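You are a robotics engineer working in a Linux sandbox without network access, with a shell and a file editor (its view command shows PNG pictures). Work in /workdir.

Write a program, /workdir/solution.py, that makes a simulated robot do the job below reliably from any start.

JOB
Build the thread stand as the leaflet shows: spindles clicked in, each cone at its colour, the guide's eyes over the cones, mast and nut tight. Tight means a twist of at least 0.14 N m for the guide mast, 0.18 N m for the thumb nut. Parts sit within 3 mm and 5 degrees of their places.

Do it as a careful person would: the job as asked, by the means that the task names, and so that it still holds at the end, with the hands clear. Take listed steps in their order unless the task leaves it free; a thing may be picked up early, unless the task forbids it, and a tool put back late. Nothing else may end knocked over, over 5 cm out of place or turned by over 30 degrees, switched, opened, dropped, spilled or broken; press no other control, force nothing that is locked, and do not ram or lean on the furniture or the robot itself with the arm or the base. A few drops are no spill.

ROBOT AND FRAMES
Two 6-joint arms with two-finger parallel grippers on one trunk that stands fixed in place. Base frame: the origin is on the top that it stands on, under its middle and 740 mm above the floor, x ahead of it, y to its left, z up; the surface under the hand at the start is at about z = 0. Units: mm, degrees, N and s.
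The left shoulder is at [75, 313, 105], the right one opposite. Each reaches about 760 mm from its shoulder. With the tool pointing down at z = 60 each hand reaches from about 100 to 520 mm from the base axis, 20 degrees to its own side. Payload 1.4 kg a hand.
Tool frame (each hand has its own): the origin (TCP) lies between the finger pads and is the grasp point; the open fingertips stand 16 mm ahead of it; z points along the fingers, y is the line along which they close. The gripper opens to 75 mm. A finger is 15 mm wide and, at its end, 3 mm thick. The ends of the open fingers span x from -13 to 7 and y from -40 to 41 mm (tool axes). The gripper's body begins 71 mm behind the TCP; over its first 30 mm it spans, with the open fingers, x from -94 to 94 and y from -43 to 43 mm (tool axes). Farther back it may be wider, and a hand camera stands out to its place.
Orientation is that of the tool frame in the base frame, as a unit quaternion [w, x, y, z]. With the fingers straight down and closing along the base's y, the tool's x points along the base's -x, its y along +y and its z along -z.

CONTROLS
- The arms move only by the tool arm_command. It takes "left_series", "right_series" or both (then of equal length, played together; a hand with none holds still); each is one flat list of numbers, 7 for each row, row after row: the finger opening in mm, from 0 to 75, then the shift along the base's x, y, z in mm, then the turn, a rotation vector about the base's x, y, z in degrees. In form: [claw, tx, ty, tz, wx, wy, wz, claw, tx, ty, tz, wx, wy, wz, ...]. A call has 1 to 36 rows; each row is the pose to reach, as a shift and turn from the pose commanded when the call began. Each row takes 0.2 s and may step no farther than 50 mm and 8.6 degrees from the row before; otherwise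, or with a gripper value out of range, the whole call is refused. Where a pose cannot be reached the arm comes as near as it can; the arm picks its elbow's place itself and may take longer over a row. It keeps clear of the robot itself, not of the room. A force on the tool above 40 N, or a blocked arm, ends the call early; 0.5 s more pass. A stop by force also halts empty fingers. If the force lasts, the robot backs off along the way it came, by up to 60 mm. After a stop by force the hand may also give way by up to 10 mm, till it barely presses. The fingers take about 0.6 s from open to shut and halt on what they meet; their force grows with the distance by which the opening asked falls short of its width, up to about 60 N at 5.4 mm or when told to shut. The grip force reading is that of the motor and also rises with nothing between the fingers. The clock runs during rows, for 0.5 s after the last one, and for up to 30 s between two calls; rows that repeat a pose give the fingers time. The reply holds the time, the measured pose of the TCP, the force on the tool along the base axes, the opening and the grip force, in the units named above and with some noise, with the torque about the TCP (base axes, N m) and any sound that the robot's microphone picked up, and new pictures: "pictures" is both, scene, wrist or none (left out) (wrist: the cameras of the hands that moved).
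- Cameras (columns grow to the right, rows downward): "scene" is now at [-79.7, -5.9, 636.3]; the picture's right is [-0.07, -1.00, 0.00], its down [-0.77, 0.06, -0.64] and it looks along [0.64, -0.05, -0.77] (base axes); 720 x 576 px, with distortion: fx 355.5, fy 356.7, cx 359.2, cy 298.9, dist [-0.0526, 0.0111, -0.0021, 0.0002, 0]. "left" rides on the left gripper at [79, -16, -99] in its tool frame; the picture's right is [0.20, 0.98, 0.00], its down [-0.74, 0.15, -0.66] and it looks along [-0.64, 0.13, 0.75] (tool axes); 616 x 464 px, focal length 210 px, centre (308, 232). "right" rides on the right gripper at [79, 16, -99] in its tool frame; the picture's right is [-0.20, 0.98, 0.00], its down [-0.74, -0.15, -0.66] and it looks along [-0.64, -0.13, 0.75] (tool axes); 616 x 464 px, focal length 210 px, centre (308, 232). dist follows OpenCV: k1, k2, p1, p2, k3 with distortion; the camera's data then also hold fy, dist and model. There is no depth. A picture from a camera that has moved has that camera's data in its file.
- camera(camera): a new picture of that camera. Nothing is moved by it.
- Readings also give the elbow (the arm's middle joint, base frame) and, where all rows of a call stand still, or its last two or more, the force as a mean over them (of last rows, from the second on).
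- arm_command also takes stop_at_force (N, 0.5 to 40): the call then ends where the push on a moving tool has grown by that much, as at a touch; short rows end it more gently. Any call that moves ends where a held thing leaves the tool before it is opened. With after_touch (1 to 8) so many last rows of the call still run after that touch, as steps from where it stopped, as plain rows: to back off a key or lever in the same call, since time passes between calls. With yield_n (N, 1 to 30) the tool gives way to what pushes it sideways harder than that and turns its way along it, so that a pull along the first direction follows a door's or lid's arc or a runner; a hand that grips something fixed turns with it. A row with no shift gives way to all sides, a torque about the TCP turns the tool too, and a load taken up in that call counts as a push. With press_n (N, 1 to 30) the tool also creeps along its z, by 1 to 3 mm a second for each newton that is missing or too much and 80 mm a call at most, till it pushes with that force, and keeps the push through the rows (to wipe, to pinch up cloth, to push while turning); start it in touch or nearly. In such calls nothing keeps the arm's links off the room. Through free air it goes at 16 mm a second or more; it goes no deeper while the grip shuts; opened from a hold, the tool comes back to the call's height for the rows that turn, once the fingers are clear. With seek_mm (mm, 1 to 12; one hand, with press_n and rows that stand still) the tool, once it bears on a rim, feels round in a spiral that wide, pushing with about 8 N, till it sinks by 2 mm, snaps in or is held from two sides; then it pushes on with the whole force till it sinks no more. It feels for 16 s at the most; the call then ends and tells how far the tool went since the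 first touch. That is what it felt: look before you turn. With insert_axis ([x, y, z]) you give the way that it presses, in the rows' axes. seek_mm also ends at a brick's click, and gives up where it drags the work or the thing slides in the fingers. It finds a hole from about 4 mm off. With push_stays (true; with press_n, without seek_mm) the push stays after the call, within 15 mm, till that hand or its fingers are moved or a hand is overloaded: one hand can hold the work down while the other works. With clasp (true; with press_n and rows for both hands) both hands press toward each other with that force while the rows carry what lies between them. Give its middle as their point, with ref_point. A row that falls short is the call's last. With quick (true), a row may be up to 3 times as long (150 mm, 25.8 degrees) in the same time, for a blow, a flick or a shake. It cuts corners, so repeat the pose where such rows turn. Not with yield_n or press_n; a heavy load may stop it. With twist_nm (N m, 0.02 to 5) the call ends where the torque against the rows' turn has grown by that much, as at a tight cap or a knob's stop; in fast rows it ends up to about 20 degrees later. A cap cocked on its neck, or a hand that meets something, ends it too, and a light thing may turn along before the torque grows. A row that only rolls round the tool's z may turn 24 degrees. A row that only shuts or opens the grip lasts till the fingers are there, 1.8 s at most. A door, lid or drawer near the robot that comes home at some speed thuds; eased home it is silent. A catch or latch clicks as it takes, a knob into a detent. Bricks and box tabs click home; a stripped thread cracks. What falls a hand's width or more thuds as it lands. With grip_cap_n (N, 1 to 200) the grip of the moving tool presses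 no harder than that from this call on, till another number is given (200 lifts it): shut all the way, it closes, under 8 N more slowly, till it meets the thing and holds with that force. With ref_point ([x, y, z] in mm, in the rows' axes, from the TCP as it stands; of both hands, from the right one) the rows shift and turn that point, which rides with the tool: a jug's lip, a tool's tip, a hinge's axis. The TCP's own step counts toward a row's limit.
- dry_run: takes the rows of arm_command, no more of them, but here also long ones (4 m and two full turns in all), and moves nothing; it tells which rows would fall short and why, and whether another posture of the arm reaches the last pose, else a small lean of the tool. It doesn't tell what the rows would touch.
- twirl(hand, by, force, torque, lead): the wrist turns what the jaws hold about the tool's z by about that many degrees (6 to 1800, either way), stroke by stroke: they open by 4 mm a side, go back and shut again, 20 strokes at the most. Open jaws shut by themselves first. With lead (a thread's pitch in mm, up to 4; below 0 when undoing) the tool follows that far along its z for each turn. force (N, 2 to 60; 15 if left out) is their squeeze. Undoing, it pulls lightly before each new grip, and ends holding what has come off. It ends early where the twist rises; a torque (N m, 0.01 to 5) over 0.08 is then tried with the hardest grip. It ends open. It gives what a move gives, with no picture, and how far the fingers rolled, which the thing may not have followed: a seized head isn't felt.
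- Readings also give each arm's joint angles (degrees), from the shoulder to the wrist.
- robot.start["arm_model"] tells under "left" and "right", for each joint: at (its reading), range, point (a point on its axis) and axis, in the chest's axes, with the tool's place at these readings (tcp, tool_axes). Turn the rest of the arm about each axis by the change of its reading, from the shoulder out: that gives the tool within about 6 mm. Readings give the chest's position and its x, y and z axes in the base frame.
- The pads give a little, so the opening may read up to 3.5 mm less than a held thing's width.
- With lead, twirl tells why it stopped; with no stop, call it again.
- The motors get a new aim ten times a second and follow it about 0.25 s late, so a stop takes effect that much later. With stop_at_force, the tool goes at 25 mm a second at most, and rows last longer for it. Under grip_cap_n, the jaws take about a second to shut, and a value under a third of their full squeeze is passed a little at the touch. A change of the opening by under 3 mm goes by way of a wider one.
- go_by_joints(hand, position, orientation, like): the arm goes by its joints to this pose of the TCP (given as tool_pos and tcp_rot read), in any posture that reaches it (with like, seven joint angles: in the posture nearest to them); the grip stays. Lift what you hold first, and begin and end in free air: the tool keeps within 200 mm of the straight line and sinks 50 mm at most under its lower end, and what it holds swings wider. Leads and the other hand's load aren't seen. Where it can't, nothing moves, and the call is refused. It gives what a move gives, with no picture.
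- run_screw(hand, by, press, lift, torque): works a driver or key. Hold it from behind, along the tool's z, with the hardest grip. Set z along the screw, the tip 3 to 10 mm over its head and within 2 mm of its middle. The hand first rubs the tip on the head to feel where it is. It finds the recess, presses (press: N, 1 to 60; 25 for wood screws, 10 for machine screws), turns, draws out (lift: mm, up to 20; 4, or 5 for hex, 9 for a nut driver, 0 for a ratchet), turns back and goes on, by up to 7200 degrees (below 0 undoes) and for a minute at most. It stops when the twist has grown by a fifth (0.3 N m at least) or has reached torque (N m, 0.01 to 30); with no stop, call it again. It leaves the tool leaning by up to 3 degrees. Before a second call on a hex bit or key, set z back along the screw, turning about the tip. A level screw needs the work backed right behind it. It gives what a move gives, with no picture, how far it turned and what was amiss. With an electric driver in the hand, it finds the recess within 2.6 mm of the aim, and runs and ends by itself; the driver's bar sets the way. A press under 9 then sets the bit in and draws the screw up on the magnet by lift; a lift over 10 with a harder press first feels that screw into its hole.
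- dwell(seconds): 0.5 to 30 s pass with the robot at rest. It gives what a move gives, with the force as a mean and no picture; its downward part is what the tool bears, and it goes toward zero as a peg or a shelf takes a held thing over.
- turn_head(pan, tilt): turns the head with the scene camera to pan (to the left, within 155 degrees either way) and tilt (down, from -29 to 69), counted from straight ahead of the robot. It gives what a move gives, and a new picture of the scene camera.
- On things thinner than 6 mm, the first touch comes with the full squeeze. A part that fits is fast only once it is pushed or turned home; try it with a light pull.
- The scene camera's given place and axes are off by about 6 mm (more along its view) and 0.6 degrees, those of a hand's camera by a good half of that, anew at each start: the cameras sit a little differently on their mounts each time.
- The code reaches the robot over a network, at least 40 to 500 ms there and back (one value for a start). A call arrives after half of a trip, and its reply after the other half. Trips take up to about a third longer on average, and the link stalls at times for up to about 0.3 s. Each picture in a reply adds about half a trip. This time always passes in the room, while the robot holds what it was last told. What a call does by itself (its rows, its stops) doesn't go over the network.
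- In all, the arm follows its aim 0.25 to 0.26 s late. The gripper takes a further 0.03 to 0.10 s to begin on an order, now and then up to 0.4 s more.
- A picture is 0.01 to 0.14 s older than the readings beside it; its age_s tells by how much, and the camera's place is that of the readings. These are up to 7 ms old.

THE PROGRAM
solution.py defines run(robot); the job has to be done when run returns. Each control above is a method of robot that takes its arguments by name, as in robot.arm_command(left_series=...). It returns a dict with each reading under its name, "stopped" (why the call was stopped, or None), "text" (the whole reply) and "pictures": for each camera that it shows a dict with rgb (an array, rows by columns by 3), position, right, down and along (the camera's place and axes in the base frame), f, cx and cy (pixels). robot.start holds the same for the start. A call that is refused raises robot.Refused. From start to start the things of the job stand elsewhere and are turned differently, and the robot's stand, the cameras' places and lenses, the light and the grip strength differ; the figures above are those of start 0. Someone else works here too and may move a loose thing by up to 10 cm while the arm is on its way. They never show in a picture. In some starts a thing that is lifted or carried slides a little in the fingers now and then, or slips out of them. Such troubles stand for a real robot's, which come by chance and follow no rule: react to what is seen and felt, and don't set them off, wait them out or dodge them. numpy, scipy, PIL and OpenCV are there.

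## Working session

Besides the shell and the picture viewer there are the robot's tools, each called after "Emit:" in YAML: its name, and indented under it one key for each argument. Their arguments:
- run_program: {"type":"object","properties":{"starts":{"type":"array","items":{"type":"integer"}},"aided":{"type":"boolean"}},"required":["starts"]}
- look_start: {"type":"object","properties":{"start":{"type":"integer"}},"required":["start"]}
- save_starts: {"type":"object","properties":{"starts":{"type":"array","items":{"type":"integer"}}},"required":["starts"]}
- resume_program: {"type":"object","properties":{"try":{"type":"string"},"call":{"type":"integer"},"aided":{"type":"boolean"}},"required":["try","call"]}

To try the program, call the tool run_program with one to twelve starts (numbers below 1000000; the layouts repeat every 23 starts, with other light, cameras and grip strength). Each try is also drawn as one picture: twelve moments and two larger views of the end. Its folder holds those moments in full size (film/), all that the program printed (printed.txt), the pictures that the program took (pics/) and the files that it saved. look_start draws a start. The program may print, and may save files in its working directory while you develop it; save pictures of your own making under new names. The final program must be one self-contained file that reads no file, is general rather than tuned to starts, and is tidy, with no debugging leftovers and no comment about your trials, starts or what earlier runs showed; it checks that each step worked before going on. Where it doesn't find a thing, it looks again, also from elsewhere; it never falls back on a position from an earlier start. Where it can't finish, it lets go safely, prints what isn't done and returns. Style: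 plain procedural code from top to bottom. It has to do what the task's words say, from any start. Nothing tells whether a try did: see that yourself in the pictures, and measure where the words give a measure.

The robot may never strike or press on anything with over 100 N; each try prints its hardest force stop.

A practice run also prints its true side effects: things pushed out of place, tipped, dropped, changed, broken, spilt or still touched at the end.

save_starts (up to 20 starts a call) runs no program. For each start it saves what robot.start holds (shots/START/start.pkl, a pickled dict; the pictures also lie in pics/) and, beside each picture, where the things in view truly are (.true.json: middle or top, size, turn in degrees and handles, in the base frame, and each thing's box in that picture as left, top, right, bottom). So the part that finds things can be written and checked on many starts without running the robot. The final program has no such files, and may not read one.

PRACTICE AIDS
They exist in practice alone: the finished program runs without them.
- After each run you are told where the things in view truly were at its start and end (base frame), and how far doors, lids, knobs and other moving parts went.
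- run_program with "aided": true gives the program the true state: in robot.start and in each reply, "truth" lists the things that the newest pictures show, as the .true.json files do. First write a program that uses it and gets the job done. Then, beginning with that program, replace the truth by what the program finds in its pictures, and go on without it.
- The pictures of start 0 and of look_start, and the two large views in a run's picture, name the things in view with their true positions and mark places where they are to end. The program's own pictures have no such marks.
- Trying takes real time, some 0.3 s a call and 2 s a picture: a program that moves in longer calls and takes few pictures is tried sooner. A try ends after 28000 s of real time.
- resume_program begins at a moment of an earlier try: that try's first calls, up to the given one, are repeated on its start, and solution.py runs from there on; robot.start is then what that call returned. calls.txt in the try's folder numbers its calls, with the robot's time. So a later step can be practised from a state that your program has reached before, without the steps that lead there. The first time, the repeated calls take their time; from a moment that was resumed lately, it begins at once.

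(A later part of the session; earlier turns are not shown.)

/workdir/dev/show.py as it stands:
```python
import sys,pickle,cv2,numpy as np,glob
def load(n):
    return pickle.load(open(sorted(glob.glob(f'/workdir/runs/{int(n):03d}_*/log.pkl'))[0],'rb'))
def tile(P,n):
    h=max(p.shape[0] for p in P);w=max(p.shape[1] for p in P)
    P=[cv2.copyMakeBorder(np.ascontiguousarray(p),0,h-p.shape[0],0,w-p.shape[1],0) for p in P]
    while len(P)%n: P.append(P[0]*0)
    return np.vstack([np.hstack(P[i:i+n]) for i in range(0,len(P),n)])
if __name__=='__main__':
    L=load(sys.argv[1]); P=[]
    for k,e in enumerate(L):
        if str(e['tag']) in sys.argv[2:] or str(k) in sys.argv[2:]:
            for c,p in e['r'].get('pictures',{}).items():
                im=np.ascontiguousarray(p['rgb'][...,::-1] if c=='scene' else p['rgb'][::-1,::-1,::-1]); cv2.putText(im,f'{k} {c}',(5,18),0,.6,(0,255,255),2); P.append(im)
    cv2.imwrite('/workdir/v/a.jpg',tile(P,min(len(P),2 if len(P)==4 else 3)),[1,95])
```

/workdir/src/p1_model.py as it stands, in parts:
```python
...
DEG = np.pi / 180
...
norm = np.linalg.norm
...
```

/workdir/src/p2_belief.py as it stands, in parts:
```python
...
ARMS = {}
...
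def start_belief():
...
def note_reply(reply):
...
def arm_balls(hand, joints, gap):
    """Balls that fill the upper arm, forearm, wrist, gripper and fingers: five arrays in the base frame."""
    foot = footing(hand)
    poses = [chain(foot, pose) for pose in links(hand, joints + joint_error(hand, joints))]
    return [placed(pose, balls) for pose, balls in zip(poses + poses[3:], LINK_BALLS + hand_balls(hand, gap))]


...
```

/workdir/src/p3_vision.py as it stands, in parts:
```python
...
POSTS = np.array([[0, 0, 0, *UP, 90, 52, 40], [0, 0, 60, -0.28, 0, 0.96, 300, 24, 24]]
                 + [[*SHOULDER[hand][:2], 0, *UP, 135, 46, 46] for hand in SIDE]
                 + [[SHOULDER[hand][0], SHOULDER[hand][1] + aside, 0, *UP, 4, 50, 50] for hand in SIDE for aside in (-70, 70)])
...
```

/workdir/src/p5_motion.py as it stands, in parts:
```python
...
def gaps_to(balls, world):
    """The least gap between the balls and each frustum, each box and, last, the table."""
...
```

```bash
cd /workdir/dev; cat > t9.py <<'E'
from lib import *
import pickle,re
D=pickle.load(open('../runs/015_start0/dry.pkl','rb'))
for q,t in D[:5]: print(q/DEG,t[:330])
start_belief()
X=[];Y=[]
for q,t in D:
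    b=arm_balls('left',q,60)
    groups=[b[2],b[3][:-1],b[3][-1:],b[4]]
    f=[gaps_to(g,(POSTS,[]))[2] for g in groups]+[(norm(g[:,None,:3]-b[0][:,:3],axis=2)-g[:,3:]-b[0][:,3]).min() for g in groups]+[gaps_to(np.vstack(b),(POSTS,[]))[:2].min()]
    m=re.findall(r'short by ([\d.]+) mm',t)
    X.append(f+[q[2]/DEG]);Y.append(float(m[-1]) if m and 'body' in t else 0)
X=np.array(X);Y=np.array(Y)
o=np.argsort(X[:,:9].min(1))
print((Y>0).sum())
for i in o:
    if (Y[i]>0 and X[i,:9].min()>18) or (Y[i]==0 and X[i,:9].min()<36): print(X[i].round(),Y[i])
E
python3 t9.py
```

```text
[101.4  -17.5  139.08  58.3   -2.74 -87.39] left hand would fall short: row 1, 2, 3, 4, 5 (row 1: joint 6 at its end (1 is at the shoulder); short by 168.0 mm and 109.0 degrees; another posture of the arm reaches the last pose)
[ 70.07  11.   111.83  84.13   2.9   -5.68] every row is in reach
[-86.87 -15.87 127.4   70.    -1.92  51.53] every row is in reach
[-94.73 -26.37 125.05  73.74 -33.62 -76.48] left hand would fall short: row 1, 2 (row 1: the arm would meet the robot's body; short by 62.0 mm and 4.0 degrees; another posture of the arm reaches the last pose)
[-77.25 -11.88 124.71  66.92  -2.43  95.76] every row is in reach
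63
[242. 173. 235. 144. 155. 145. 220. 122. -15. 107.] 0.0
[211. 192. 197. 185. 148. 180. 186. 177.  -5. 122.] 0.0
[151.  63.  64.  30. 124.  16.  -5.  37.  85. 131.] 0.0
[162.  75.  78.  42. 129.  20.   0.  47. 223. 128.] 0.0
[156.  71.  56.  48. 128.  22.   1.  53. 172. 130.] 0.0
[155.  61.  45.  72. 129.  22.   2.  79. 200. 131.] 0.0
[188. 171. 183. 168. 145. 167. 180. 163.   3. 127.] 0.0
[131.  23.   4.  92. 114.  36.  19. 107.  28. 141.] 0.0
[242. 129. 107. 174. 155.  92.  70. 164.   5. 108.] 0.0
[168.  82.  67.  63. 135.  28.   7.  68. 126. 127.] 0.0
[159.  69.  70.  31. 129.  27.   8.  37. 237. 129.] 0.0
[163.  59.  43.  80. 136.  29.   8.  86. 138. 129.] 0.0
[116.  25.  10.  54. 105.  24.  10.  59.  61. 141.] 0.0
[ 71.  16.  10.  23.  68.  23.  18.  44. 178. 152.] 0.0
[121.  26.  10.  67. 109.  34.  18.  76.  96. 141.] 0.0
[102.  32. 129.  10.  92.  37. 134.  16. 125. 143.] 0.0
[113.  25.  10.  49. 102.  32.  17.  56. 220. 142.] 0.0
[282. 172. 150. 231. 155. 122. 101. 206.  12.  98.] 0.0
[123.  36.  31.  22. 105.  25.  13.  30. 160. 138.] 0.0
[107.  35. 119.  13.  96.  39. 124.  18. 205. 142.] 0.0
[203. 105.  85. 149. 149.  99.  79. 145.  14. 120.] 0.0
[ 86.  32.  79.  14.  81.  38.  86.  27.  63. 148.] 0.0
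[106.  34. 114.  14.  94.  37. 120.  17. 148. 142.] 0.0
[127.  32.  14.  82. 116.  36.  18.  86. 140. 139.] 0.0
[165.  52.  30.  78. 136.  37.  15. 103. 219. 131.] 0.0
[210. 128. 112. 117. 151.  99.  82. 112.  15. 117.] 0.0
[308. 232. 235. 211. 155. 151. 138. 164.  16.  86.] 0.0
[312. 224. 205. 225. 155. 135. 118. 193.  16.  88.] 0.0
[170.  68.  51.  94. 140.  38.  17.  99. 190. 127.] 0.0
[ 96.  39. 134.  17.  88.  42. 138.  25. 168. 145.] 0.0
[264. 211. 194. 199. 155. 175. 160. 177.  17. 104.] 0.0
[107.  29.  18.  49.  97.  38.  26.  57. 102. 144.] 0.0
[125.  45. 151.  18. 108.  45. 152.  19. 116. 137.] 0.0
[132.  42.  44.  26. 113.  33.  18.  28. 208. 136.] 0.0
[129.  35.  92.  19. 106.  35.  97.  19. 137. 136.] 0.0
[ 79.  33.  60.  19.  75.  42.  65.  40. 154. 150.] 4.0
[216. 197. 189. 185. 148. 184. 179. 177.  19. 121.] 0.0
[ 99.  57.  60.  50.  93.  62.  66.  61.  20. 146.] 385.0
[104.  29.  40.  20.  94.  31.  44.  27. 201. 143.] 14.0
[170.  83.  83.  34. 133.  38.  20.  40. 232. 126.] 0.0
[ 53.  39.  21. 129.  48.  69.  68. 148. 107. 163.] 20.0
[162.  62.  45.  55. 132.  39.  21.  62. 128. 129.] 0.0
[162.  52.  31. 108. 137.  42.  21. 114. 157. 131.] 0.0
[131.  37.  21.  85. 116.  49.  33.  97. 178. 140.] 0.0
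[115.  36.  22.  59. 102.  45.  32.  69. 109. 142.] 0.0
[311. 240. 231. 211. 155. 136. 121. 168.  22.  87.] 0.0
[151.  58.  50.  22. 120.  46.  34.  33. 209. 132.] 0.0
[156.  52.  33.  88. 132.  41.  22.  94. 241. 132.] 0.0
[ 23.  29.  58.  81.  28.  42. 107.  93.  71. 168.] 0.0
[174.  63.  44. 107. 145.  45.  23. 103. 230. 127.] 0.0
[131.  43.  24. 128. 119.  49.  30. 134.  93. 141.] 0.0
[143.  49.  63.  24. 119.  41.  25.  25. 102. 132.] 4.0
[ 94.  47.  93.  24.  87.  48.  95.  36. 195. 147.] 8.0
[170. 104. 100.  82. 140.  93.  84.  84.  25. 128.] 0.0
[202. 127. 212.  98. 151. 115. 207.  90.  25. 117.] 113.0
[144.  49.  86.  25. 119.  47.  88.  29. 127. 133.] 0.0
[144.  50.  62.  26. 120.  46.  34.  28. 184. 133.] 0.0
[230. 147. 170. 127. 155. 129. 164. 114.  26. 110.] 357.0
[197. 109.  95.  73. 146.  46.  26.  70. 241. 118.] 0.0
[130.  54. 140.  28. 112.  54. 142.  29. 231. 136.] 0.0
[148.  47.  30.  46. 123.  44.  28.  52.  92. 133.] 0.0
[147.  59. 154.  29. 121.  57. 156.  28. 141. 132.] 0.0
[158.  50.  28. 115. 135.  57.  37. 122. 229. 133.] 0.0
[120.  43.  91.  29. 106.  40.  88.  29. 195. 139.] 0.0
[163.  64. 100.  29. 129.  58.  99.  33. 125. 128.] 0.0
[156.  47.  29.  61. 127.  51.  35.  65. 213. 131.] 0.0
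[115.  49. 104.  30. 101.  45.  99.  34. 225. 141.] 0.0
[175.  84.  81.  53. 139.  48.  30.  52. 209. 124.] 0.0
[141.  59. 128.  30. 118.  58. 131.  31. 174. 133.] 0.0
[189. 122. 106. 129. 147. 121. 105. 127.  30. 123.] 0.0
[200.  98.  81.  96. 150.  52.  30.  97. 221. 119.] 0.0
[ 35.  84.  99. 133.  31.  85. 144. 139. 201. 167.] 0.0
[174.  59.  38.  99. 142.  52.  31. 104.  78. 128.] 0.0
[127.  56. 136.  31. 111.  57. 138.  32.  63. 137.] 0.0
[ 42.  32.  45.  57.  43.  41.  81.  67. 141. 160.] 0.0
[124.  48.  79.  32. 109.  51.  84.  36. 210. 138.] 0.0
[128.  48.  32.  64. 115.  48.  33.  67.  52. 139.] 0.0
[249. 155. 138. 150. 155. 123. 107. 143.  32. 105.] 310.0
[118.  47.  32.  67. 104.  55.  42.  75.  80. 140.] 0.0
[108.  47.  33.  54.  96.  56.  45.  61. 104. 142.] 0.0
[132.  57. 133.  35. 115.  59. 136.  37. 197. 136.] 0.0
[134.  52.  67.  41. 114.  55.  75.  49.  99. 136.] 44.0
[220. 115.  96. 120. 153.  83.  63. 119.  50. 114.] 368.0
[169.  92. 183.  64. 138.  89. 181.  62.  52. 127.] 44.0
[126.  58.  55.  54. 110.  63.  64.  63.  93. 139.] 18.0
[176.  97. 123.  83. 142.  94. 124.  82.  64. 125.] 62.0
```

```bash
cd /workdir/dev; cat > t9.py <<'E'
from lib import *
import pickle,re
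start_belief()
def feat(q,gap):
    b=arm_balls('left',q,gap)
    groups=[b[1],b[2],b[3][:-13],b[3][-1:],b[4]]
    return np.round([gaps_to(g,(POSTS,[]))[2] for g in groups]+[(norm(g[:,None,:3]-b[0][:,:3],axis=2)-g[:,3:]-b[0][:,3]).min() for g in groups[1:]]+[gaps_to(np.vstack(b),(POSTS,[]))[:2].min()])
for f,idx in (('19',(244,245,279,282,283,286,288,461,464,470,477,486,502,518)),('13',(421,423,427))):
    L=pickle.load(open(f'../runs/014_start{f}/log.pkl','rb'))
    for i in idx:
        if 'left_tool_pos' not in L[i]['r']: continue
        note_reply(L[i]['r']); q=ARMS['left']['joints']
        print(f,i,np.round(q/DEG),feat(q,ARMS['left']['gap']),'| cmd',np.round(L[i]['cmd']['left']/DEG),feat(L[i]['cmd']['left'],ARMS['left']['gap']),re.findall(r'short by ([\d.]+) mm',L[i]['r']['text']))
D=pickle.load(open('../runs/015_start0/dry.pkl','rb'))
for q,t in D:
    if re.search(r'short: row (4, )?5 ',t): print(np.round(q/DEG),feat(q,60),t[33:120])
E
python3 t9.py
```

```text
19 245 [-55. -37. 147.  28. -29. -27.] [127. 111. 113.  78. 143. 100. 114.  89. 149. 143.] | cmd [-55. -32. 153.  32. -23. -28.] [102.  83.  84.  45. 111.  81.  86.  68. 124. 148.] ['16.0']
19 279 [  7. -44. 145.  50.  30.  45.] [140. 108.  69.  24.  88. 101.  79.  33.  97. 206.] | cmd [  7. -42. 149.  52.  24.  45.] [122.  88.  52.  11.  70.  84.  60.  24.  79. 207.] []
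19 282 [  8. -44. 146.  50.  31.  45.] [136. 104.  67.  22.  86.  98.  77.  33.  96. 203.] | cmd [  8. -42. 151.  52.  23.  45.] [112.  77.  44.   6.  60.  74.  52.  22.  72. 204.] ['7.0']
19 283 [  8. -44. 146.  50.  31.  45.] [137. 105.  68.  22.  87.  98.  77.  33.  96. 203.] | cmd [  8. -45. 146.  49.  32.  45.] [136. 105.  68.  22.  87.  98.  77.  33.  96. 204.] ['20.0']
19 286 [  8. -43. 150.  51.  24.  45.] [116.  82.  50.  10.  63.  79.  58.  25.  74. 204.] | cmd [  8. -42. 139.  62.  25.  45.] [160. 128.  61.  12.  64. 113.  68.  20.  73. 203.] ['18.0']
19 288 [  8. -42. 155.  46.  23.  46.] [ 97.  65.  49.  11.  52.  65.  61.  36.  71. 203.] | cmd [ 37.   4. 116.  50.   0.   9.] [198. 230. 214. 112. 213. 152. 189.  98. 201. 248.] ['7.0']
19 461 [ 24. -32. 138.  74.  -1. -34.] [163. 125.  35.  50.  21. 108.  37.  46.  25. 177.] | cmd [ 24. -31. 140.  72.  -1. -33.] [156. 118.  32.  44.  22. 103.  35.  44.  26. 178.] ['7.0']
19 464 [ 24. -31. 139.  72.  -1. -34.] [158. 119.  33.  45.  22. 104.  36.  44.  27. 177.] | cmd [ 24. -29. 149.  60.  -1. -34.] [117.  81.  28.  28.  21.  77.  35.  34.  42. 182.] ['10.0']
19 470 [ 24. -31. 139.  72.  -1. -34.] [157. 118.  32.  44.  22. 104.  35.  44.  26. 177.] | cmd [ 24. -31. 153.  58.   0. -34.] [103.  66.  18.  26.  11.  64.  31.  34.  42. 178.] ['10.0']
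19 477 [ 25. -31. 136.  76.  -0. -33.] [170. 131.  39.  56.  21. 112.  39.  46.  25. 178.] | cmd [ 24. -31. 140.  71.  -1. -34.] [154. 115.  30.  42.  21. 101.  34.  44.  26. 178.] ['10.0']
19 486 [ 25. -31. 136.  76.  -0. -33.] [170. 131.  40.  56.  21. 112.  40.  47.  25. 178.] | cmd [ 23. -31. 153.  59.  -2. -36.] [103.  66.  16.  29.   8.  64.  29.  36.  39. 181.] ['8.0']
19 502 [ 22. -31. 136.  76.  -1. -36.] [171. 132.  40.  59.  21. 112.  40.  52.  25. 182.] | cmd [ 26. -30. 153.  59.  -1. -35.] [103.  66.  16.  27.   8.  64.  29.  34.  39. 177.] ['7.0']
19 518 [ 25. -31. 134.  78.  -1. -33.] [172. 138.  45.  62.  22. 115.  43.  49.  26. 177.] | cmd [ 23. -31. 153.  59.  -0. -34.] [103.  65.  15.  25.   7.  63.  28.  33.  39. 182.] ['10.0']
13 421 [ 65. -32. 151.  38.  24.  46.] [112.  89.  83.  42.  89.  86.  88.  61. 100. 134.] | cmd [ 65. -32. 151.  37.  24.  46.] [109.  87.  83.  41.  89.  85.  86.  61. 101. 132.] []
13 423 [ 65. -32. 151.  38.  24.  46.] [110.  88.  83.  42.  89.  86.  87.  61. 100. 133.] | cmd [ 65. -32. 152.  36.  24.  46.] [107.  85.  83.  42.  90.  83.  85.  64. 101. 134.] ['8.0']
13 427 [ 65. -32. 151.  38.  24.  46.] [110.  87.  83.  42.  89.  85.  87.  61. 100. 133.] | cmd [ 64. -32. 154.  34.  24.  46.] [ 99.  78.  78.  40.  88.  77.  80.  66. 102. 133.] ['9.0']
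[-53. -53. 139.  61.  35.  42.] [152. 128.  66.  -6.  63. 111.  74.   5.  75. 114.]  (row 5: the arm would meet the robot's body; short by 4.0 mm and 0.0 degrees; no clear
[-29. -49. 140.  75. -11. -39.] [154. 117.  25.  29.   5.  99.  27.  36.  17. 183.]  (row 5: the arm would meet the robot's body; short by 4.0 mm and 0.0 degrees; no clear
[ 91. -10. 139.  67.   0.  -1.] [157. 126.  71.  11.  46. 110.  67. -14.  69. 233.]  (row 5: the arm would meet the robot's body; short by 26.0 mm and 3.0 degrees; no clea
[-20. -27. 148.  62.   1. -14.] [123.  86.  38. -12.  28.  81.  44.  -6.  49. 199.]  (row 5: the arm would meet the robot's body; short by 18.0 mm and 1.0 degrees; no clea
[-76. -41. 155.  64. -38. -86.] [ 96.  55.  11.  66.   8.  52.  25.  91.  27. 116.]  (row 5: the arm would meet the robot's body; short by 30.0 mm and 1.0 degrees; no clea
[-21. -44. 142.  79. -14. -81.] [152. 107.   9.  84. -11.  91.  11.  93. -11. 150.]  (row 5: the arm would meet the robot's body; short by 33.0 mm and 1.0 degrees; no clea
[ 36. -46. 149.  68.  20.  66.] [122.  79.   2.  29.   1.  72.  12.  39.  13. 123.]  (row 5: the arm would meet the robot's body; short by 40.0 mm and 1.0 degrees; no clea
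[ 44. -42. 149.  52.  18.  38.] [120.  87.  51.   0.  56.  83.  59.  12.  68. 116.]  (row 5: the arm would meet the robot's body; short by 18.0 mm and 1.0 degrees; no clea
[ 97. -34. 147.  65.  -2. -43.] [126.  87.  19.  44.  12.  81.  24.  51.  27. 151.]  (row 5: the arm would meet the robot's body; short by 55.0 mm and 3.0 degrees; no clea
[ 78. -37. 151.  41.   9.  19.] [113.  86.  80. -11.  88.  84.  84.   7. 101. 118.]  (row 5: the arm would meet the robot's body; short by 37.0 mm and 2.0 degrees; no clea
[ 35. -29. 142.  58.   5.  30.] [147. 114.  63.  -1.  60. 104.  65.   3.  66. 167.]  (row 5: the arm would meet the robot's body; short by 12.0 mm and 0.0 degrees; no clea
[ 47. -68. 152.  40.  36.  22.] [107.  86.  70.  -5.  84.  78.  78.  12. 101.  68.]  (row 5: the arm would meet the robot's body; short by 28.0 mm and 8.0 degrees; no clea
[-33.   6. 136.  63.  -3.   6.] [167. 145.  89.  10.  46. 121.  86.  -6.  84. 177.]  (row 5: the arm would meet the robot's body; short by 18.0 mm and 3.0 degrees; no clea
[-50. -36. 140.  76.  19.  89.] [157. 115.  26.  79.   2. 100.  31.  86.   8. 129.]  (row 5: the arm would meet the robot's body; short by 9.0 mm and 0.0 degrees; no clear
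[-39. -42. 140.  80.  -5. -66.] [159. 115.  14.  83. -12.  97.  14.  90.  -7. 139.]  (row 5: the arm would meet the robot's body; short by 31.0 mm and 1.0 degrees; no clea
[-46. -65. 147.  36.  18.   9.] [127. 113. 102.   6. 112. 100. 105.  22. 129. 146.]  (row 5: the arm would meet the robot's body; short by 5.0 mm and 3.0 degrees; no clear
[-72. -37. 137.  70.  -1.  -4.] [165. 129.  57.  26.  53. 112.  61. -12.  59.  98.]  (row 5: the arm would meet the robot's body; short by 16.0 mm and 0.0 degrees; no clea
[-43.  -8. 150.  62. -13.  27.] [116.  83.  17.   1.  -6.  74.  30.   2.  37. 160.]  (row 5: the arm would meet the robot's body; short by 35.0 mm and 4.0 degrees; no clea
[-40. -27. 150.  56.   1.  62.] [113.  79.  33.  60.  19.  75.  42.  65.  40. 154.]  (row 5: the arm would meet the robot's body; short by 4.0 mm and 0.0 degrees; another 
[ 86. -51. 158.  36. -11. -14.] [ 83.  55.  52.   0.  86.  57.  59.  32. 103.  78.]  (row 5: the arm would meet the robot's body; short by 37.0 mm and 4.0 degrees; no clea
[ 38. -20. 147.  61. -18.  67.] [128.  94.  47.  93.  24.  87.  48.  95.  36. 195.]  (row 5: the arm would meet the robot's body; short by 8.0 mm and 1.0 degrees; no clear
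[ 35. -21. 138.  59.  -0.  -2.] [159. 130.  90.   1.  91. 117.  89.  -5.  94. 195.]  (row 5: the arm would meet the robot's body; short by 15.0 mm and 1.0 degrees; no clea
[ 39. -57. 167.  31.  44.  40.] [ 50.  22.  22.   6.  72.  28.  36.  67.  88. 103.]  (row 5: the arm would meet the robot's body; short by 21.0 mm and 2.0 degrees; no clea
[ 23. -28. 137.  85.   9. -31.] [165. 123.  22.  79. -11. 103.  19.  49.  -7. 188.]  (row 5: the arm would meet the robot's body; short by 43.0 mm and 5.0 degrees; no clea
[ 10. -29. 141.  52.   9.  28.] [149. 121.  84.   9.  86. 111.  87.  12.  91. 207.]  (row 5: the arm would meet the robot's body; short by 5.0 mm and 0.0 degrees; no clear
[-85.  -7. 128.  62. -28. -98.] [190. 171. 127. 200. 105. 143. 118. 195.  98.  -5.] , 5 (row 4: the arm would meet the robot's body; short by 40.0 mm and 4.0 degrees; anot
[-43. -38. 142.  82.  33. 101.] [148. 103.   8.  60. -11.  88.  14.  68.  -4. 130.]  (row 5: the arm would meet the robot's body; short by 29.0 mm and 2.0 degrees; no clea
[ 13. -29. 143.  67.  -1.  49.] [143. 104.  28.  40.  20.  94.  31.  44.  27. 201.]  (row 5: the arm would meet the robot's body; short by 14.0 mm and 1.0 degrees; no clea
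[ -6.  -9. 138.  61.  -4.  19.] [157. 130.  76.   5.  55. 114.  73.  -4.  71. 233.]  (row 5: the arm would meet the robot's body; short by 20.0 mm and 2.0 degrees; no clea
[-42. -27. 149.  66.   7. -39.] [119.  79.   9.  45.  -3.  74.  15.  51.  19. 140.]  (row 5: the arm would meet the robot's body; short by 47.0 mm and 4.0 degrees; no clea
[-73.   0. 137.  67.  -1.   2.] [162. 135.  77.  10.  38. 115.  72. -14.  72.  58.]  (row 5: the arm would meet the robot's body; short by 29.0 mm and 4.0 degrees; no clea
[ 58. -28. 153.  64.  -5.  30.] [103.  64.   2.  -7. -12.  60.  15.   2.  26. 154.]  (row 5: the arm would meet the robot's body; short by 70.0 mm and 5.0 degrees; no clea
[ 73. -57. 160.  60.  36.  63.] [78. 35.  4. -2. 14. 33. 20. 39. 38. 44.]  (row 5: the arm would meet the robot's body; short by 26.0 mm and 0.0 degrees; no clea
[-81. -25. 132.  79.  -5.  33.] [180. 143.  49.  63.  24. 119.  45.  25.  25. 102.]  (row 5: the arm would meet the robot's body; short by 4.0 mm and 0.0 degrees; no clear
[  8. -55. 151.  38.  35.  30.] [117.  89.  77.  12.  91.  85.  86.  28. 104. 207.]  (row 5: the arm would meet the robot's body; short by 20.0 mm and 4.0 degrees; no clea
[-52. -39. 163.  14.   8.   8.] [ 62.  53.  63.  21. 129.  48.  69.  67. 148. 107.]  (row 5: the arm would meet the robot's body; short by 20.0 mm and 3.0 degrees; no clea
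[  21.  -38.  155.   73.  -57. -101.] [ 96.  51.  12.  48.  17.  48.  22.  85.  28. 172.]  (row 5: the arm would meet the robot's body; short by 15.0 mm and 1.0 degrees; no clea
[ 19. -65. 153.  37.  -3.  -2.] [111.  86.  76.  -1. 100.  79.  81.  15. 117. 173.]  (row 5: the arm would meet the robot's body; short by 24.0 mm and 8.0 degrees; no clea
[ 73. -43. 160.  25.  -2.  -3.] [ 76.  58.  62.   9. 117.  59.  69.  46. 135.  92.]  (row 5: the arm would meet the robot's body; short by 18.0 mm and 2.0 degrees; no clea
[-34. -52. 148.  40.  35.  31.] [127.  99.  82.  16.  93.  94.  94.  30. 106. 142.]  (row 5: the arm would meet the robot's body; short by 10.0 mm and 2.0 degrees; no clea
[-66. -49. 148.  50. -13. -20.] [127.  94.  62.   3.  72.  88.  73.  14.  82. 115.]  (row 5: the arm would meet the robot's body; short by 6.0 mm and 1.0 degrees; no clear
[ 19. -17. 137.  60.  -0.   8.] [162. 134.  90.   2.  84. 119.  87.  -9.  87. 219.]  (row 5: the arm would meet the robot's body; short by 21.0 mm and 1.0 degrees; no clea
[-81. -37. 149.  70.  23.  95.] [120.  77.  14.  76.  -7.  71.  21.  86.   8.  81.]  (row 5: the arm would meet the robot's body; short by 59.0 mm and 4.0 degrees; no clea
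[ 96. -18. 137.  75.   8. -27.] [162. 125.  38.  59.  16. 108.  35.  43.  23. 204.]  (row 5: the arm would meet the robot's body; short by 23.0 mm and 3.0 degrees; no clea
[-34. -44. 141.  49.  10.  16.] [154. 124.  91.  -8.  96. 113. 100.   1. 105. 176.]  (row 5: the arm would meet the robot's body; short by 10.0 mm and 1.0 degrees; no clea
```

```bash
cd /workdir; awk '/PLAN yellow/,/PLAN guide/' runs/014_start0/dbg.txt | cut -c1-170;  awk '/PLAN spindle 0/,/press 6/' runs/014_start0/dbg.txt | cut -c1-170; for s in 0 13 19; do grep -c "lowered" runs/014_start$s/dbg.txt;  grep -E "held|^.{0,6}gap" runs/014_start$s/dbg.txt | paste - - | cut -c1-150; done
```

```text
[555] PLAN yellow right 0.94 50.00
[558]   look right yellow:Y(0.79/0.64/0.7/0.7)
[558]   hover [-0.23  0.1   0.02]
[560]   look right yellow:Y(0.78/0.60/1.0/0.3)
[560]   down [ 0.19 -0.01 -0.01]
[560]    miss [-0.46  0.04 -2.5 ] [ 0.08 -0.02 -0.11]
[561]    miss [-0.01 -0.49 -1.21] [-0.1  -0.29  0.06]
[562]    miss [ 0.21 -0.15  0.76] [ 0.14 -0.45 -0.22]
[563] gap 43.20 [ 0.11 -0.46  0.6 ]
[565]   look right yellow:Y(0.75/0.53/0.9/0.3)
[565]   held 43.20 [ 0.11 -0.08 -0.39  0.01  0.3   0.18]
[568]   look right yellow:Y(0.77/0.44/0.9/0.3) plate:?() pad 0:?() adapter 3:?() spindle 3:Y(0.75/0.62/0.2/0.5)
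[570]   look right yellow:Y(0.78/0.44/0.9/0.1) plate:?() pad 0:?() adapter 3:Y(0.90/0.91/0.2/1.2) spindle 3:?()
[570]    miss [3.85 0.04 6.7 ] [ 0.82 -1.08 -0.57]
[571]    miss [1.85 0.28 0.83] [ 0.33 -0.22 -0.22]
[572]    miss [ 0.37 -0.12  0.09] [-0.23 -0.06  0.72]
[573]   lowered [  0.31  -0.52 -10.66] [ 0.3  2.  -0.2]
[574]   look right yellow:Y(0.79/0.44/0.9/0.1) plate:?() pad 0:?() adapter 3:Y(0.86/0.91/0.2/0.7) spindle 3:?()
[574]   lowered [  0.47   0.15 -11.18] 0.15
[575]   down [ 0.13 -1.3  -0.19] [-0.9  0.5  0.6]
[576]   look right yellow:Y(0.78/0.40/0.7/0.5) plate:Y(0.88/0.89/0.2/1.0)
[576]   down [-0.7  -0.59 -0.02] 0.20
[579]   look right plate:?() yellow:Y(0.84/0.65/0.7/2.2) adapter 2:Y
[579] PLACED yellow True [-1.71 -0.62  0.3 ] [ 0.01 -0.56 -0.  ] 0.04
[579] STATE green [-56. -56.  10.]
[579] PLAN green right 0.14 40.00
[582]   look right green:Y(0.90/0.71/0.9/0.6)
[582]   hover [-0.02  0.04  0.01]
[584]   look right green:Y(0.83/0.60/1.0/0.2)
[584]   down [ 0.01 -0.02 -0.  ]
[584]    miss [-0.44 -1.11 -2.1 ] [-0.05 -0.06  0.16]
[585]    miss [0.46 0.75 0.24] [ 0.66 -0.61  0.6 ]
[586] gap 43.20 [0.25 0.71 0.13]
[588]   look right green:Y(0.85/0.56/0.9/1.2)
[588]   held 43.20 [ 0.01  0.8  -0.68 -0.15  1.12  0.95]
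[591]   look right green:Y(0.86/0.53/0.9/0.1) plate:Y(0.98/0.92/0.3/0.7) pad 1:Y(1.00/0.84/0.2/0.6) adapter 2:Y(0.74/0.56/0.4/0.7) spindle 2:Y(0.87/0.72/0.2/0.3)
[593]   look right green:Y(0.86/0.53/0.9/0.1) plate:Y(0.99/0.90/0.3/0.3) pad 1:Y(1.00/0.86/0.2/0.3) adapter 2:Y(0.79/0.57/0.5/0.4) spindle 2:?()
[593]    miss [1.1  3.13 2.58] [ 0.76 -0.56  0.45]
[594]    miss [-0.02  1.15 -0.48] [ 0.   -0.19  0.71]
[595]    miss [0.55 0.17 2.39] [ 0.16 -0.8   1.06]
[596]    miss [-1.5  -0.91 -1.8 ] [-0.16 -0.17  0.89]
[597]    miss [1.87 2.03 2.52] [ 0.1  -0.74  1.13]
[599]   lowered [ 0.36  0.95 -7.46] [ 0.  0. -1.]
[600]   look right green:Y(0.87/0.53/0.9/0.1) plate:Y(0.97/0.88/0.3/0.4) pad 1:Y(1.00/0.86/0.2/0.5) adapter 2:Y(0.80/0.56/0.5/0.4) spindle 2:?()
[600]   lowered [-0.06  1.28 -7.83] 0.38
[601]   down [-1.59  0.25  0.48] [0.2 0.  1.1]
[602]   look right green:Y(0.88/0.52/0.8/0.2) plate:Y(0.98/0.78/0.4/1.0)
[602]   down [-1.35 -0.02  0.11] 0.32
[605]   look right plate:Y(0.98/0.88/0.3/0.3) green:Y(0.90/0.70/0.8/1.2)
[605] PLACED green True [-1.15 -0.09 -0.21] [ 0.05 -0.12 -0.  ] 30.02
[605] STATE guide [  0.   0. 165.]
[605] PLAN guide left 1.23 40.00
[161] PLAN spindle 0 left 2.45 20.00
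[167]   look left spindle 0:Y(0.87/0.58/0.8/0.6) adapter 0:Y pad 0:Y spindle 1:Y spindle 2:Y spindle 3:Y
[167]   hover [-0.02 -0.14  0.12]
[169]   look left spindle 0:Y(0.95/0.70/0.8/0.4)
[169]   down [-0.06 -0.11  0.  ]
[169]    miss [0.74 0.72 0.47] [-0.17 -0.5  -0.24]
[170]    miss [ 1.14 -0.26  0.63] [-0.49 -0.48 -0.34]
[171]    miss [ 0.96 -0.05  0.49] [-0.41 -0.41 -0.41]
[172] gap 10.40 [0.99 0.1  0.79]
[174]   look left spindle 0:Y(0.89/0.65/0.6/0.8)
[174]   held 10.40 [ 1.85 -0.31 -0.01  0.18  0.72 -0.09]
[177]   look left spindle 0:Y(0.85/0.59/0.6/0.7) plate:Y(1.00/0.95/0.3/0.8)
[179]   look left spindle 0:Y(0.81/0.56/0.6/0.7) plate:Y(1.00/0.96/0.3/0.7)
[179]    miss [ 1.7  -2.38  2.22] [-0.9  -0.62 -0.14]
[180]    miss [-1.35  1.25 -2.11] [-0.11  0.08 -0.65]
[181]    miss [-1.14  1.39 -2.02] [-0.12  0.08 -0.58]
[182]    miss [-1.38  0.82 -2.08] [-0.23  0.09 -0.39]
[183]    miss [-0.52  0.65 -1.11] [-0.26 -0.09 -0.55]
[185]   lowered [-0.65  0.04 -9.69] [-0.3 -0.8  0.1]
[186]   look left spindle 0:Y(0.80/0.57/0.6/0.6) plate:Y(1.00/0.96/0.3/0.7)
[186]   lowered [-1.06 -0.07 -9.1 ] 0.18
[188] TEXT heard: snap
[188]   press 6 [ 2.8 -1.4  6.7] [-1.64 -1.08 -1.22]
41
[58] gap 26.30 [ 0.65 -0.52  0.58]	[60]   held 26.30 [-0.28 -0.56 -0.08  0.18 -0.21 -0.06]
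[172] gap 10.40 [0.99 0.1  0.79]	[174]   held 10.40 [ 1.85 -0.31 -0.01  0.18  0.72 -0.09]
[211] gap 10.80 [ 0.23  0.34 -0.07]	[213]   held 10.80 [ 0.11  0.31 -0.24 -0.66 -0.57 -0.2 ]
[246] gap 10.40 [0.56 0.16 0.59]	[248]   held 10.40 [ 1.14  0.28 -0.83 -0.48 -0.93 -0.07]
[283] gap 10.40 [ 0.87 -0.64 -0.15]	[285]   held 10.40 [ 1.71  0.21 -1.51 -0.09  0.09  0.08]
[322] gap 53.30 [-0.37 -0.5  -0.84]	[324]   held 53.30 [-0.4  -0.23 -0.83 -0.11 -0.31  0.09]
[347] gap 54.40 [ 0.1  -0.11  0.41]	[349]   held 54.40 [ 0.22  0.16 -0.08 -0.15  0.18  0.1 ]
[376] gap 53.60 [-0.1   1.3   1.57]	[378]   held 53.60 [-0.41 -0.16 -0.22  0.05 -0.25 -0.  ]
[401] gap 52.60 [-0.28 -0.13 -0.65]	[403]   held 52.60 [-0.19  0.   -0.15 -0.09  0.28  0.08]
[422] gap 32.00 [-0.37 -0.16 -0.29]	[424]   held 32.00 [ 0.83 -0.04  0.37 -0.02 -0.18  0.01]
[446] gap 34.20 [ 0.09 -0.33  0.14]	[448]   held 34.20 [ 0.43 -0.04 -0.17 -0.06  0.61  0.09]
[469] gap 32.40 [ 0.81 -0.32 -0.39]	[471]   held 32.40 [ 0.23  0.04 -0.42 -0.13 -0.03  0.1 ]
[493] gap 33.80 [ 0.48 -0.13 -0.59]	[495]   held 33.80 [ 0.27  0.1  -0.14 -0.13  0.14  0.06]
[514] gap 41.40 [ 0.12 -0.38 -0.7 ]	[516]   held 41.40 [ 0.31 -0.21 -0.69 -0.01  0.27 -0.32]
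[540] gap 41.80 [ 0.66  0.48 -0.03]	[542]   held 41.80 [ 0.21  0.04 -0.08 -0.01  0.04  0.01]
[563] gap 43.20 [ 0.11 -0.46  0.6 ]	[565]   held 43.20 [ 0.11 -0.08 -0.39  0.01  0.3   0.18]
[586] gap 43.20 [0.25 0.71 0.13]	[588]   held 43.20 [ 0.01  0.8  -0.68 -0.15  1.12  0.95]
[617] gap 29.50 [ 0.45 -0.06  0.83]	[619]   held 29.50 [-0.6  -0.03  0.36  0.25  0.52 -0.6 ]
[644] gap 28.10 [ 0.04 -0.06  0.03]	[646]   held 28.10 [-0.37 -0.02  0.14  0.   -0.14  0.01]
40
[110] gap 10.60 [0.41 0.38 0.65]	[112]   held 10.60 [-1.01 -0.38  1.15  0.39 -1.53  0.06]
[143] gap 10.60 [-0.41 -0.07 -0.47]	[145]   held 10.60 [-0.9   0.5  -0.13 -0.3   0.06  0.07]
[180] gap 10.60 [-0.19  0.36  0.44]	[182]   held 10.60 [-0.41 -0.34 -0.9   0.72 -1.94  0.68]
[216] gap 10.60 [-0.02  0.47  0.77]	[218]   held 10.60 [-1.22  0.37  1.92 -0.52 -1.13 -0.21]
[259] gap 52.40 [-0.56  0.15  0.01]	[261]   held 52.40 [-1.3   0.25 -0.07  0.08  0.16 -0.1 ]
[283] gap 53.00 [-0.09 -0.07  0.04]	[285]   held 53.00 [-1.2   0.18  0.09  0.13  0.21 -0.15]
[307] gap 54.40 [0.12 0.15 0.43]	[309]   held 54.40 [-0.95  0.19 -0.07  0.05  0.35 -0.08]
[331] gap 53.60 [-0.27  0.08  0.02]	[333]   held 53.60 [-0.71  0.1   0.51  0.25  0.29 -0.16]
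[355] gap 33.00 [-0.33  0.72  0.03]	[357]   held 33.00 [-0.26 -0.16 -0.41 -0.07  0.78  0.09]
[378] gap 33.40 [ 0.08 -0.7  -0.94]	[380]   held 33.40 [-0.69  0.11  0.61 -0.03  0.03  0.05]
[401] gap 32.60 [-0.23 -0.37 -0.66]	[403]   held 32.40 [-0.36 -0.28  1.18  0.19  3.36  0.4 ]
[428] gap 33.80 [ 0.67  0.29 -3.43]	[430]   held 33.80 [-0.56  0.18  0.37 -0.14 -0.15  0.07]
[452] gap 42.60 [ 0.29 -0.14  0.59]	[454]   held 42.60 [-1.19 -0.4   0.65  0.41 -1.1  -0.05]
[478] gap 42.00 [-0.49 -0.07  0.02]	[480]   held 42.00 [-0.85 -0.13  0.48  0.13  0.3  -0.17]
[500] gap 42.40 [-0.1  -0.04 -0.6 ]	[502]   held 42.40 [-0.05 -0.44  0.28  0.35  0.11 -0.35]
[528] gap 43.80 [-0.21 -0.17  0.98]	[530]   held 43.80 [-0.83  0.15  0.44 -0.05  0.43  0.18]
[554] gap 29.80 [-0.06  0.34 -0.34]	[556]   held 29.80 [-1.47  0.15  0.21 -0.12 -0.15 -0.43]
[581] gap 28.20 [-0.41 -0.05 -0.12]	[583]   held 28.20 [-0.13 -0.07 -0.21  0.12  1.19 -0.15]
40
[56] gap 26.70 [ 0.04 -0.01 -0.67]	[58]   held 26.70 [-1.23 -0.06  1.28 -0.03 -1.06 -0.04]
[151] gap 10.50 [ 0.72 -1.05 -0.11]	[153]   held 10.50 [ 1.39 -0.1  -0.17  0.06  0.74 -0.03]
[188] gap 10.70 [-0.15  0.01  0.43]	[190]   held 10.50 [ 1.   -0.27 -0.7   0.1  -0.08 -0.05]
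[223] gap 10.70 [ 0.38 -0.03  0.42]	[225]   held 10.70 [ 0.85 -0.4  -0.24  0.28 -0.78 -0.06]
[257] gap 10.70 [0.35 0.03 0.04]	[259]   held 10.70 [-3.35  0.02  2.62  0.02 -0.37  0.01]
[294] gap 52.50 [ 0.1   0.06 -0.4 ]	[296]   held 52.50 [ 0.12  0.08 -0.33 -0.12  0.69  0.04]
[316] gap 54.20 [-0.47 -0.09  0.04]	[318]   held 54.20 [ 0.81  0.14  0.    0.15  0.73 -0.1 ]
[345] gap 54.60 [ 0.21  0.11 -0.4 ]	[347]   held 54.60 [-0.01  0.14 -0.48  0.1  -0.12 -0.08]
[368] gap 54.40 [ 0.23  0.42 -0.35]	[370]   held 54.40 [-0.69  0.19  0.32 -0.12  0.45  0.13]
[398] gap 33.20 [-0.13  0.16  0.51]	[400]   held 33.20 [-0.11  0.11  0.41 -0.08 -0.03  0.01]
[420] gap 31.70 [-0.07  0.18 -0.04]	[422]   held 31.70 [ 0.2   0.08  0.39 -0.16  0.21  0.04]
[445] gap 34.00 [-0.14 -0.05  0.38]	[447]   held 34.00 [-4.86 -0.42  5.47 -0.14  3.49  0.32]
[471] gap 0.00 [ -1.04  -1.8  -50.97]	[487] gap 0.00 [  0.67   1.21 -66.96]
[503] gap 0.00 [ -1.2    2.33 -67.41]	[519] gap 0.00 [  2.99  -1.51 -74.93]
[536] gap 41.40 [-1.23  3.27 -2.95]	[538]   held 41.40 [ 1.2   1.02 -0.48 -0.38  0.17  0.43]
[564] gap 42.20 [0.74 0.04 0.36]	[566]   held 42.20 [-0.6   0.23 -0.17 -0.35 -0.28  0.19]
[590] gap 42.80 [1.09 0.09 0.6 ]	[592]   held 42.80 [-0.62  0.03  0.22 -0.08  0.11  0.18]
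[618] gap 42.00 [-0.4  -0.3   0.62]	[620]   held 42.00 [-0.02  0.05 -0.18  0.    1.03  0.15]
[652] gap 29.40 [ 0.39  1.09 -0.8 ]	[654]   held 29.40 [-1.31  0.17  1.05  0.53  0.62 -1.52]
[679] gap 28.30 [ 0.54 -0.54  0.73]	[681]   held 28.30 [-0.98 -0.04  0.57  0.04  0.96 -0.09]
```

```bash
cd /workdir/dev; cat t7.py; cat t5.py; ls *.pkl *.json 2>/dev/null; ls ../shots | tr '\n' ' '
```

```text
exec(open('lib.py').read())
L=pickle.load(open('lay.pkl','rb'))
I=np.eye(3)
for i in map(int,sys.argv[1:]):
    P,B,R=L[i]; start_belief(); BOXES.clear(); RACK_HOLES.clear(); BOXES.update(B); RACK_HOLES[:]=R
    for h in SIDE: ARMS[h].update(joints=PARKED[h])
    for n,(k,p) in P.items(): set_part(n,k,p,pose_spread(1,1,1,1))
    if 'mast' not in PARTS or i==4: set_part('mast','mast',(np.array([200,P['plate'][1][0][1]-400,0.]),I),pose_spread(1,1,1,1))
    order=np.argsort([-norm(P['plate'][1][0]+56*c-SHOULDER['left']) for c in CORNERS])
    steps=[('mast',[0,0,0],13)]+[(k,56*CORNERS[c]+z*UP,d) for k,z,d in (('spindle',-12,12),('pad',0,94),('adapter',10,84)) for c in order]+[(COLOURS[c],56*CORNERS[c]+10*UP,84) for c in (0,1,3,2)]+[('guide',[0,0,165],26),('nut',[0,0,181],10)]
    o=[];t0=time.time()
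    for k,p,d in steps:
        names=[n for n in PARTS if PARTS[n]['kind']==k and PARTS[n]['holder'] is None]
        seat=dict(on='plate',pose=(np.array(p,float),I),depth=d)
        if not names: set_part(f'x{len(PARTS)}',k,seat['pose'],pose_spread(1,1,1,1),'plate'); continue
        c,n,h,g=best_grip(names,seat)
        o.append(f"{k[:2]}:{h[0].upper()}{np.arctan2(-g[1][2,0],-g[1][2,2])/DEG:.0f}/{c:.1f}" if h else f'{k[:2]}:NONE')
        set_part(n or names[0],k,seat['pose'],pose_spread(1,1,1,1),'plate')
    print(i,*o,round(time.time()-t0))
exec(open('lib.py').read())
for i in map(int,sys.argv[1:]):
    d=pickle.load(open(f'../shots/{i}/start.pkl','rb')); start_belief(); RACK_HOLES.clear(); BOXES.clear(); note_reply(d); t0=time.time(); NOTES.clear()
    v=make_view('scene',d['pictures']['scene'])
    if not find_plate(v): print(i,'no plate'); continue
    find_leaflet(v); find_missing(v,missing())
    print(i,len(missing()),[(n[1],round(n[3],2),n[4]) for n in NOTES if n[1] in('mast','nut')],[(round(float(n[1]),2),n[2]) for n in NOTES if n[0]=='rack'],round(time.time()-t0))
OUT0.pkl
V0.pkl
lay.pkl
0 1 10 11 12 13 14 15 16 17 18 19 2 20 21 22 23 27 29 3 4 5 6 7 8 9 
```

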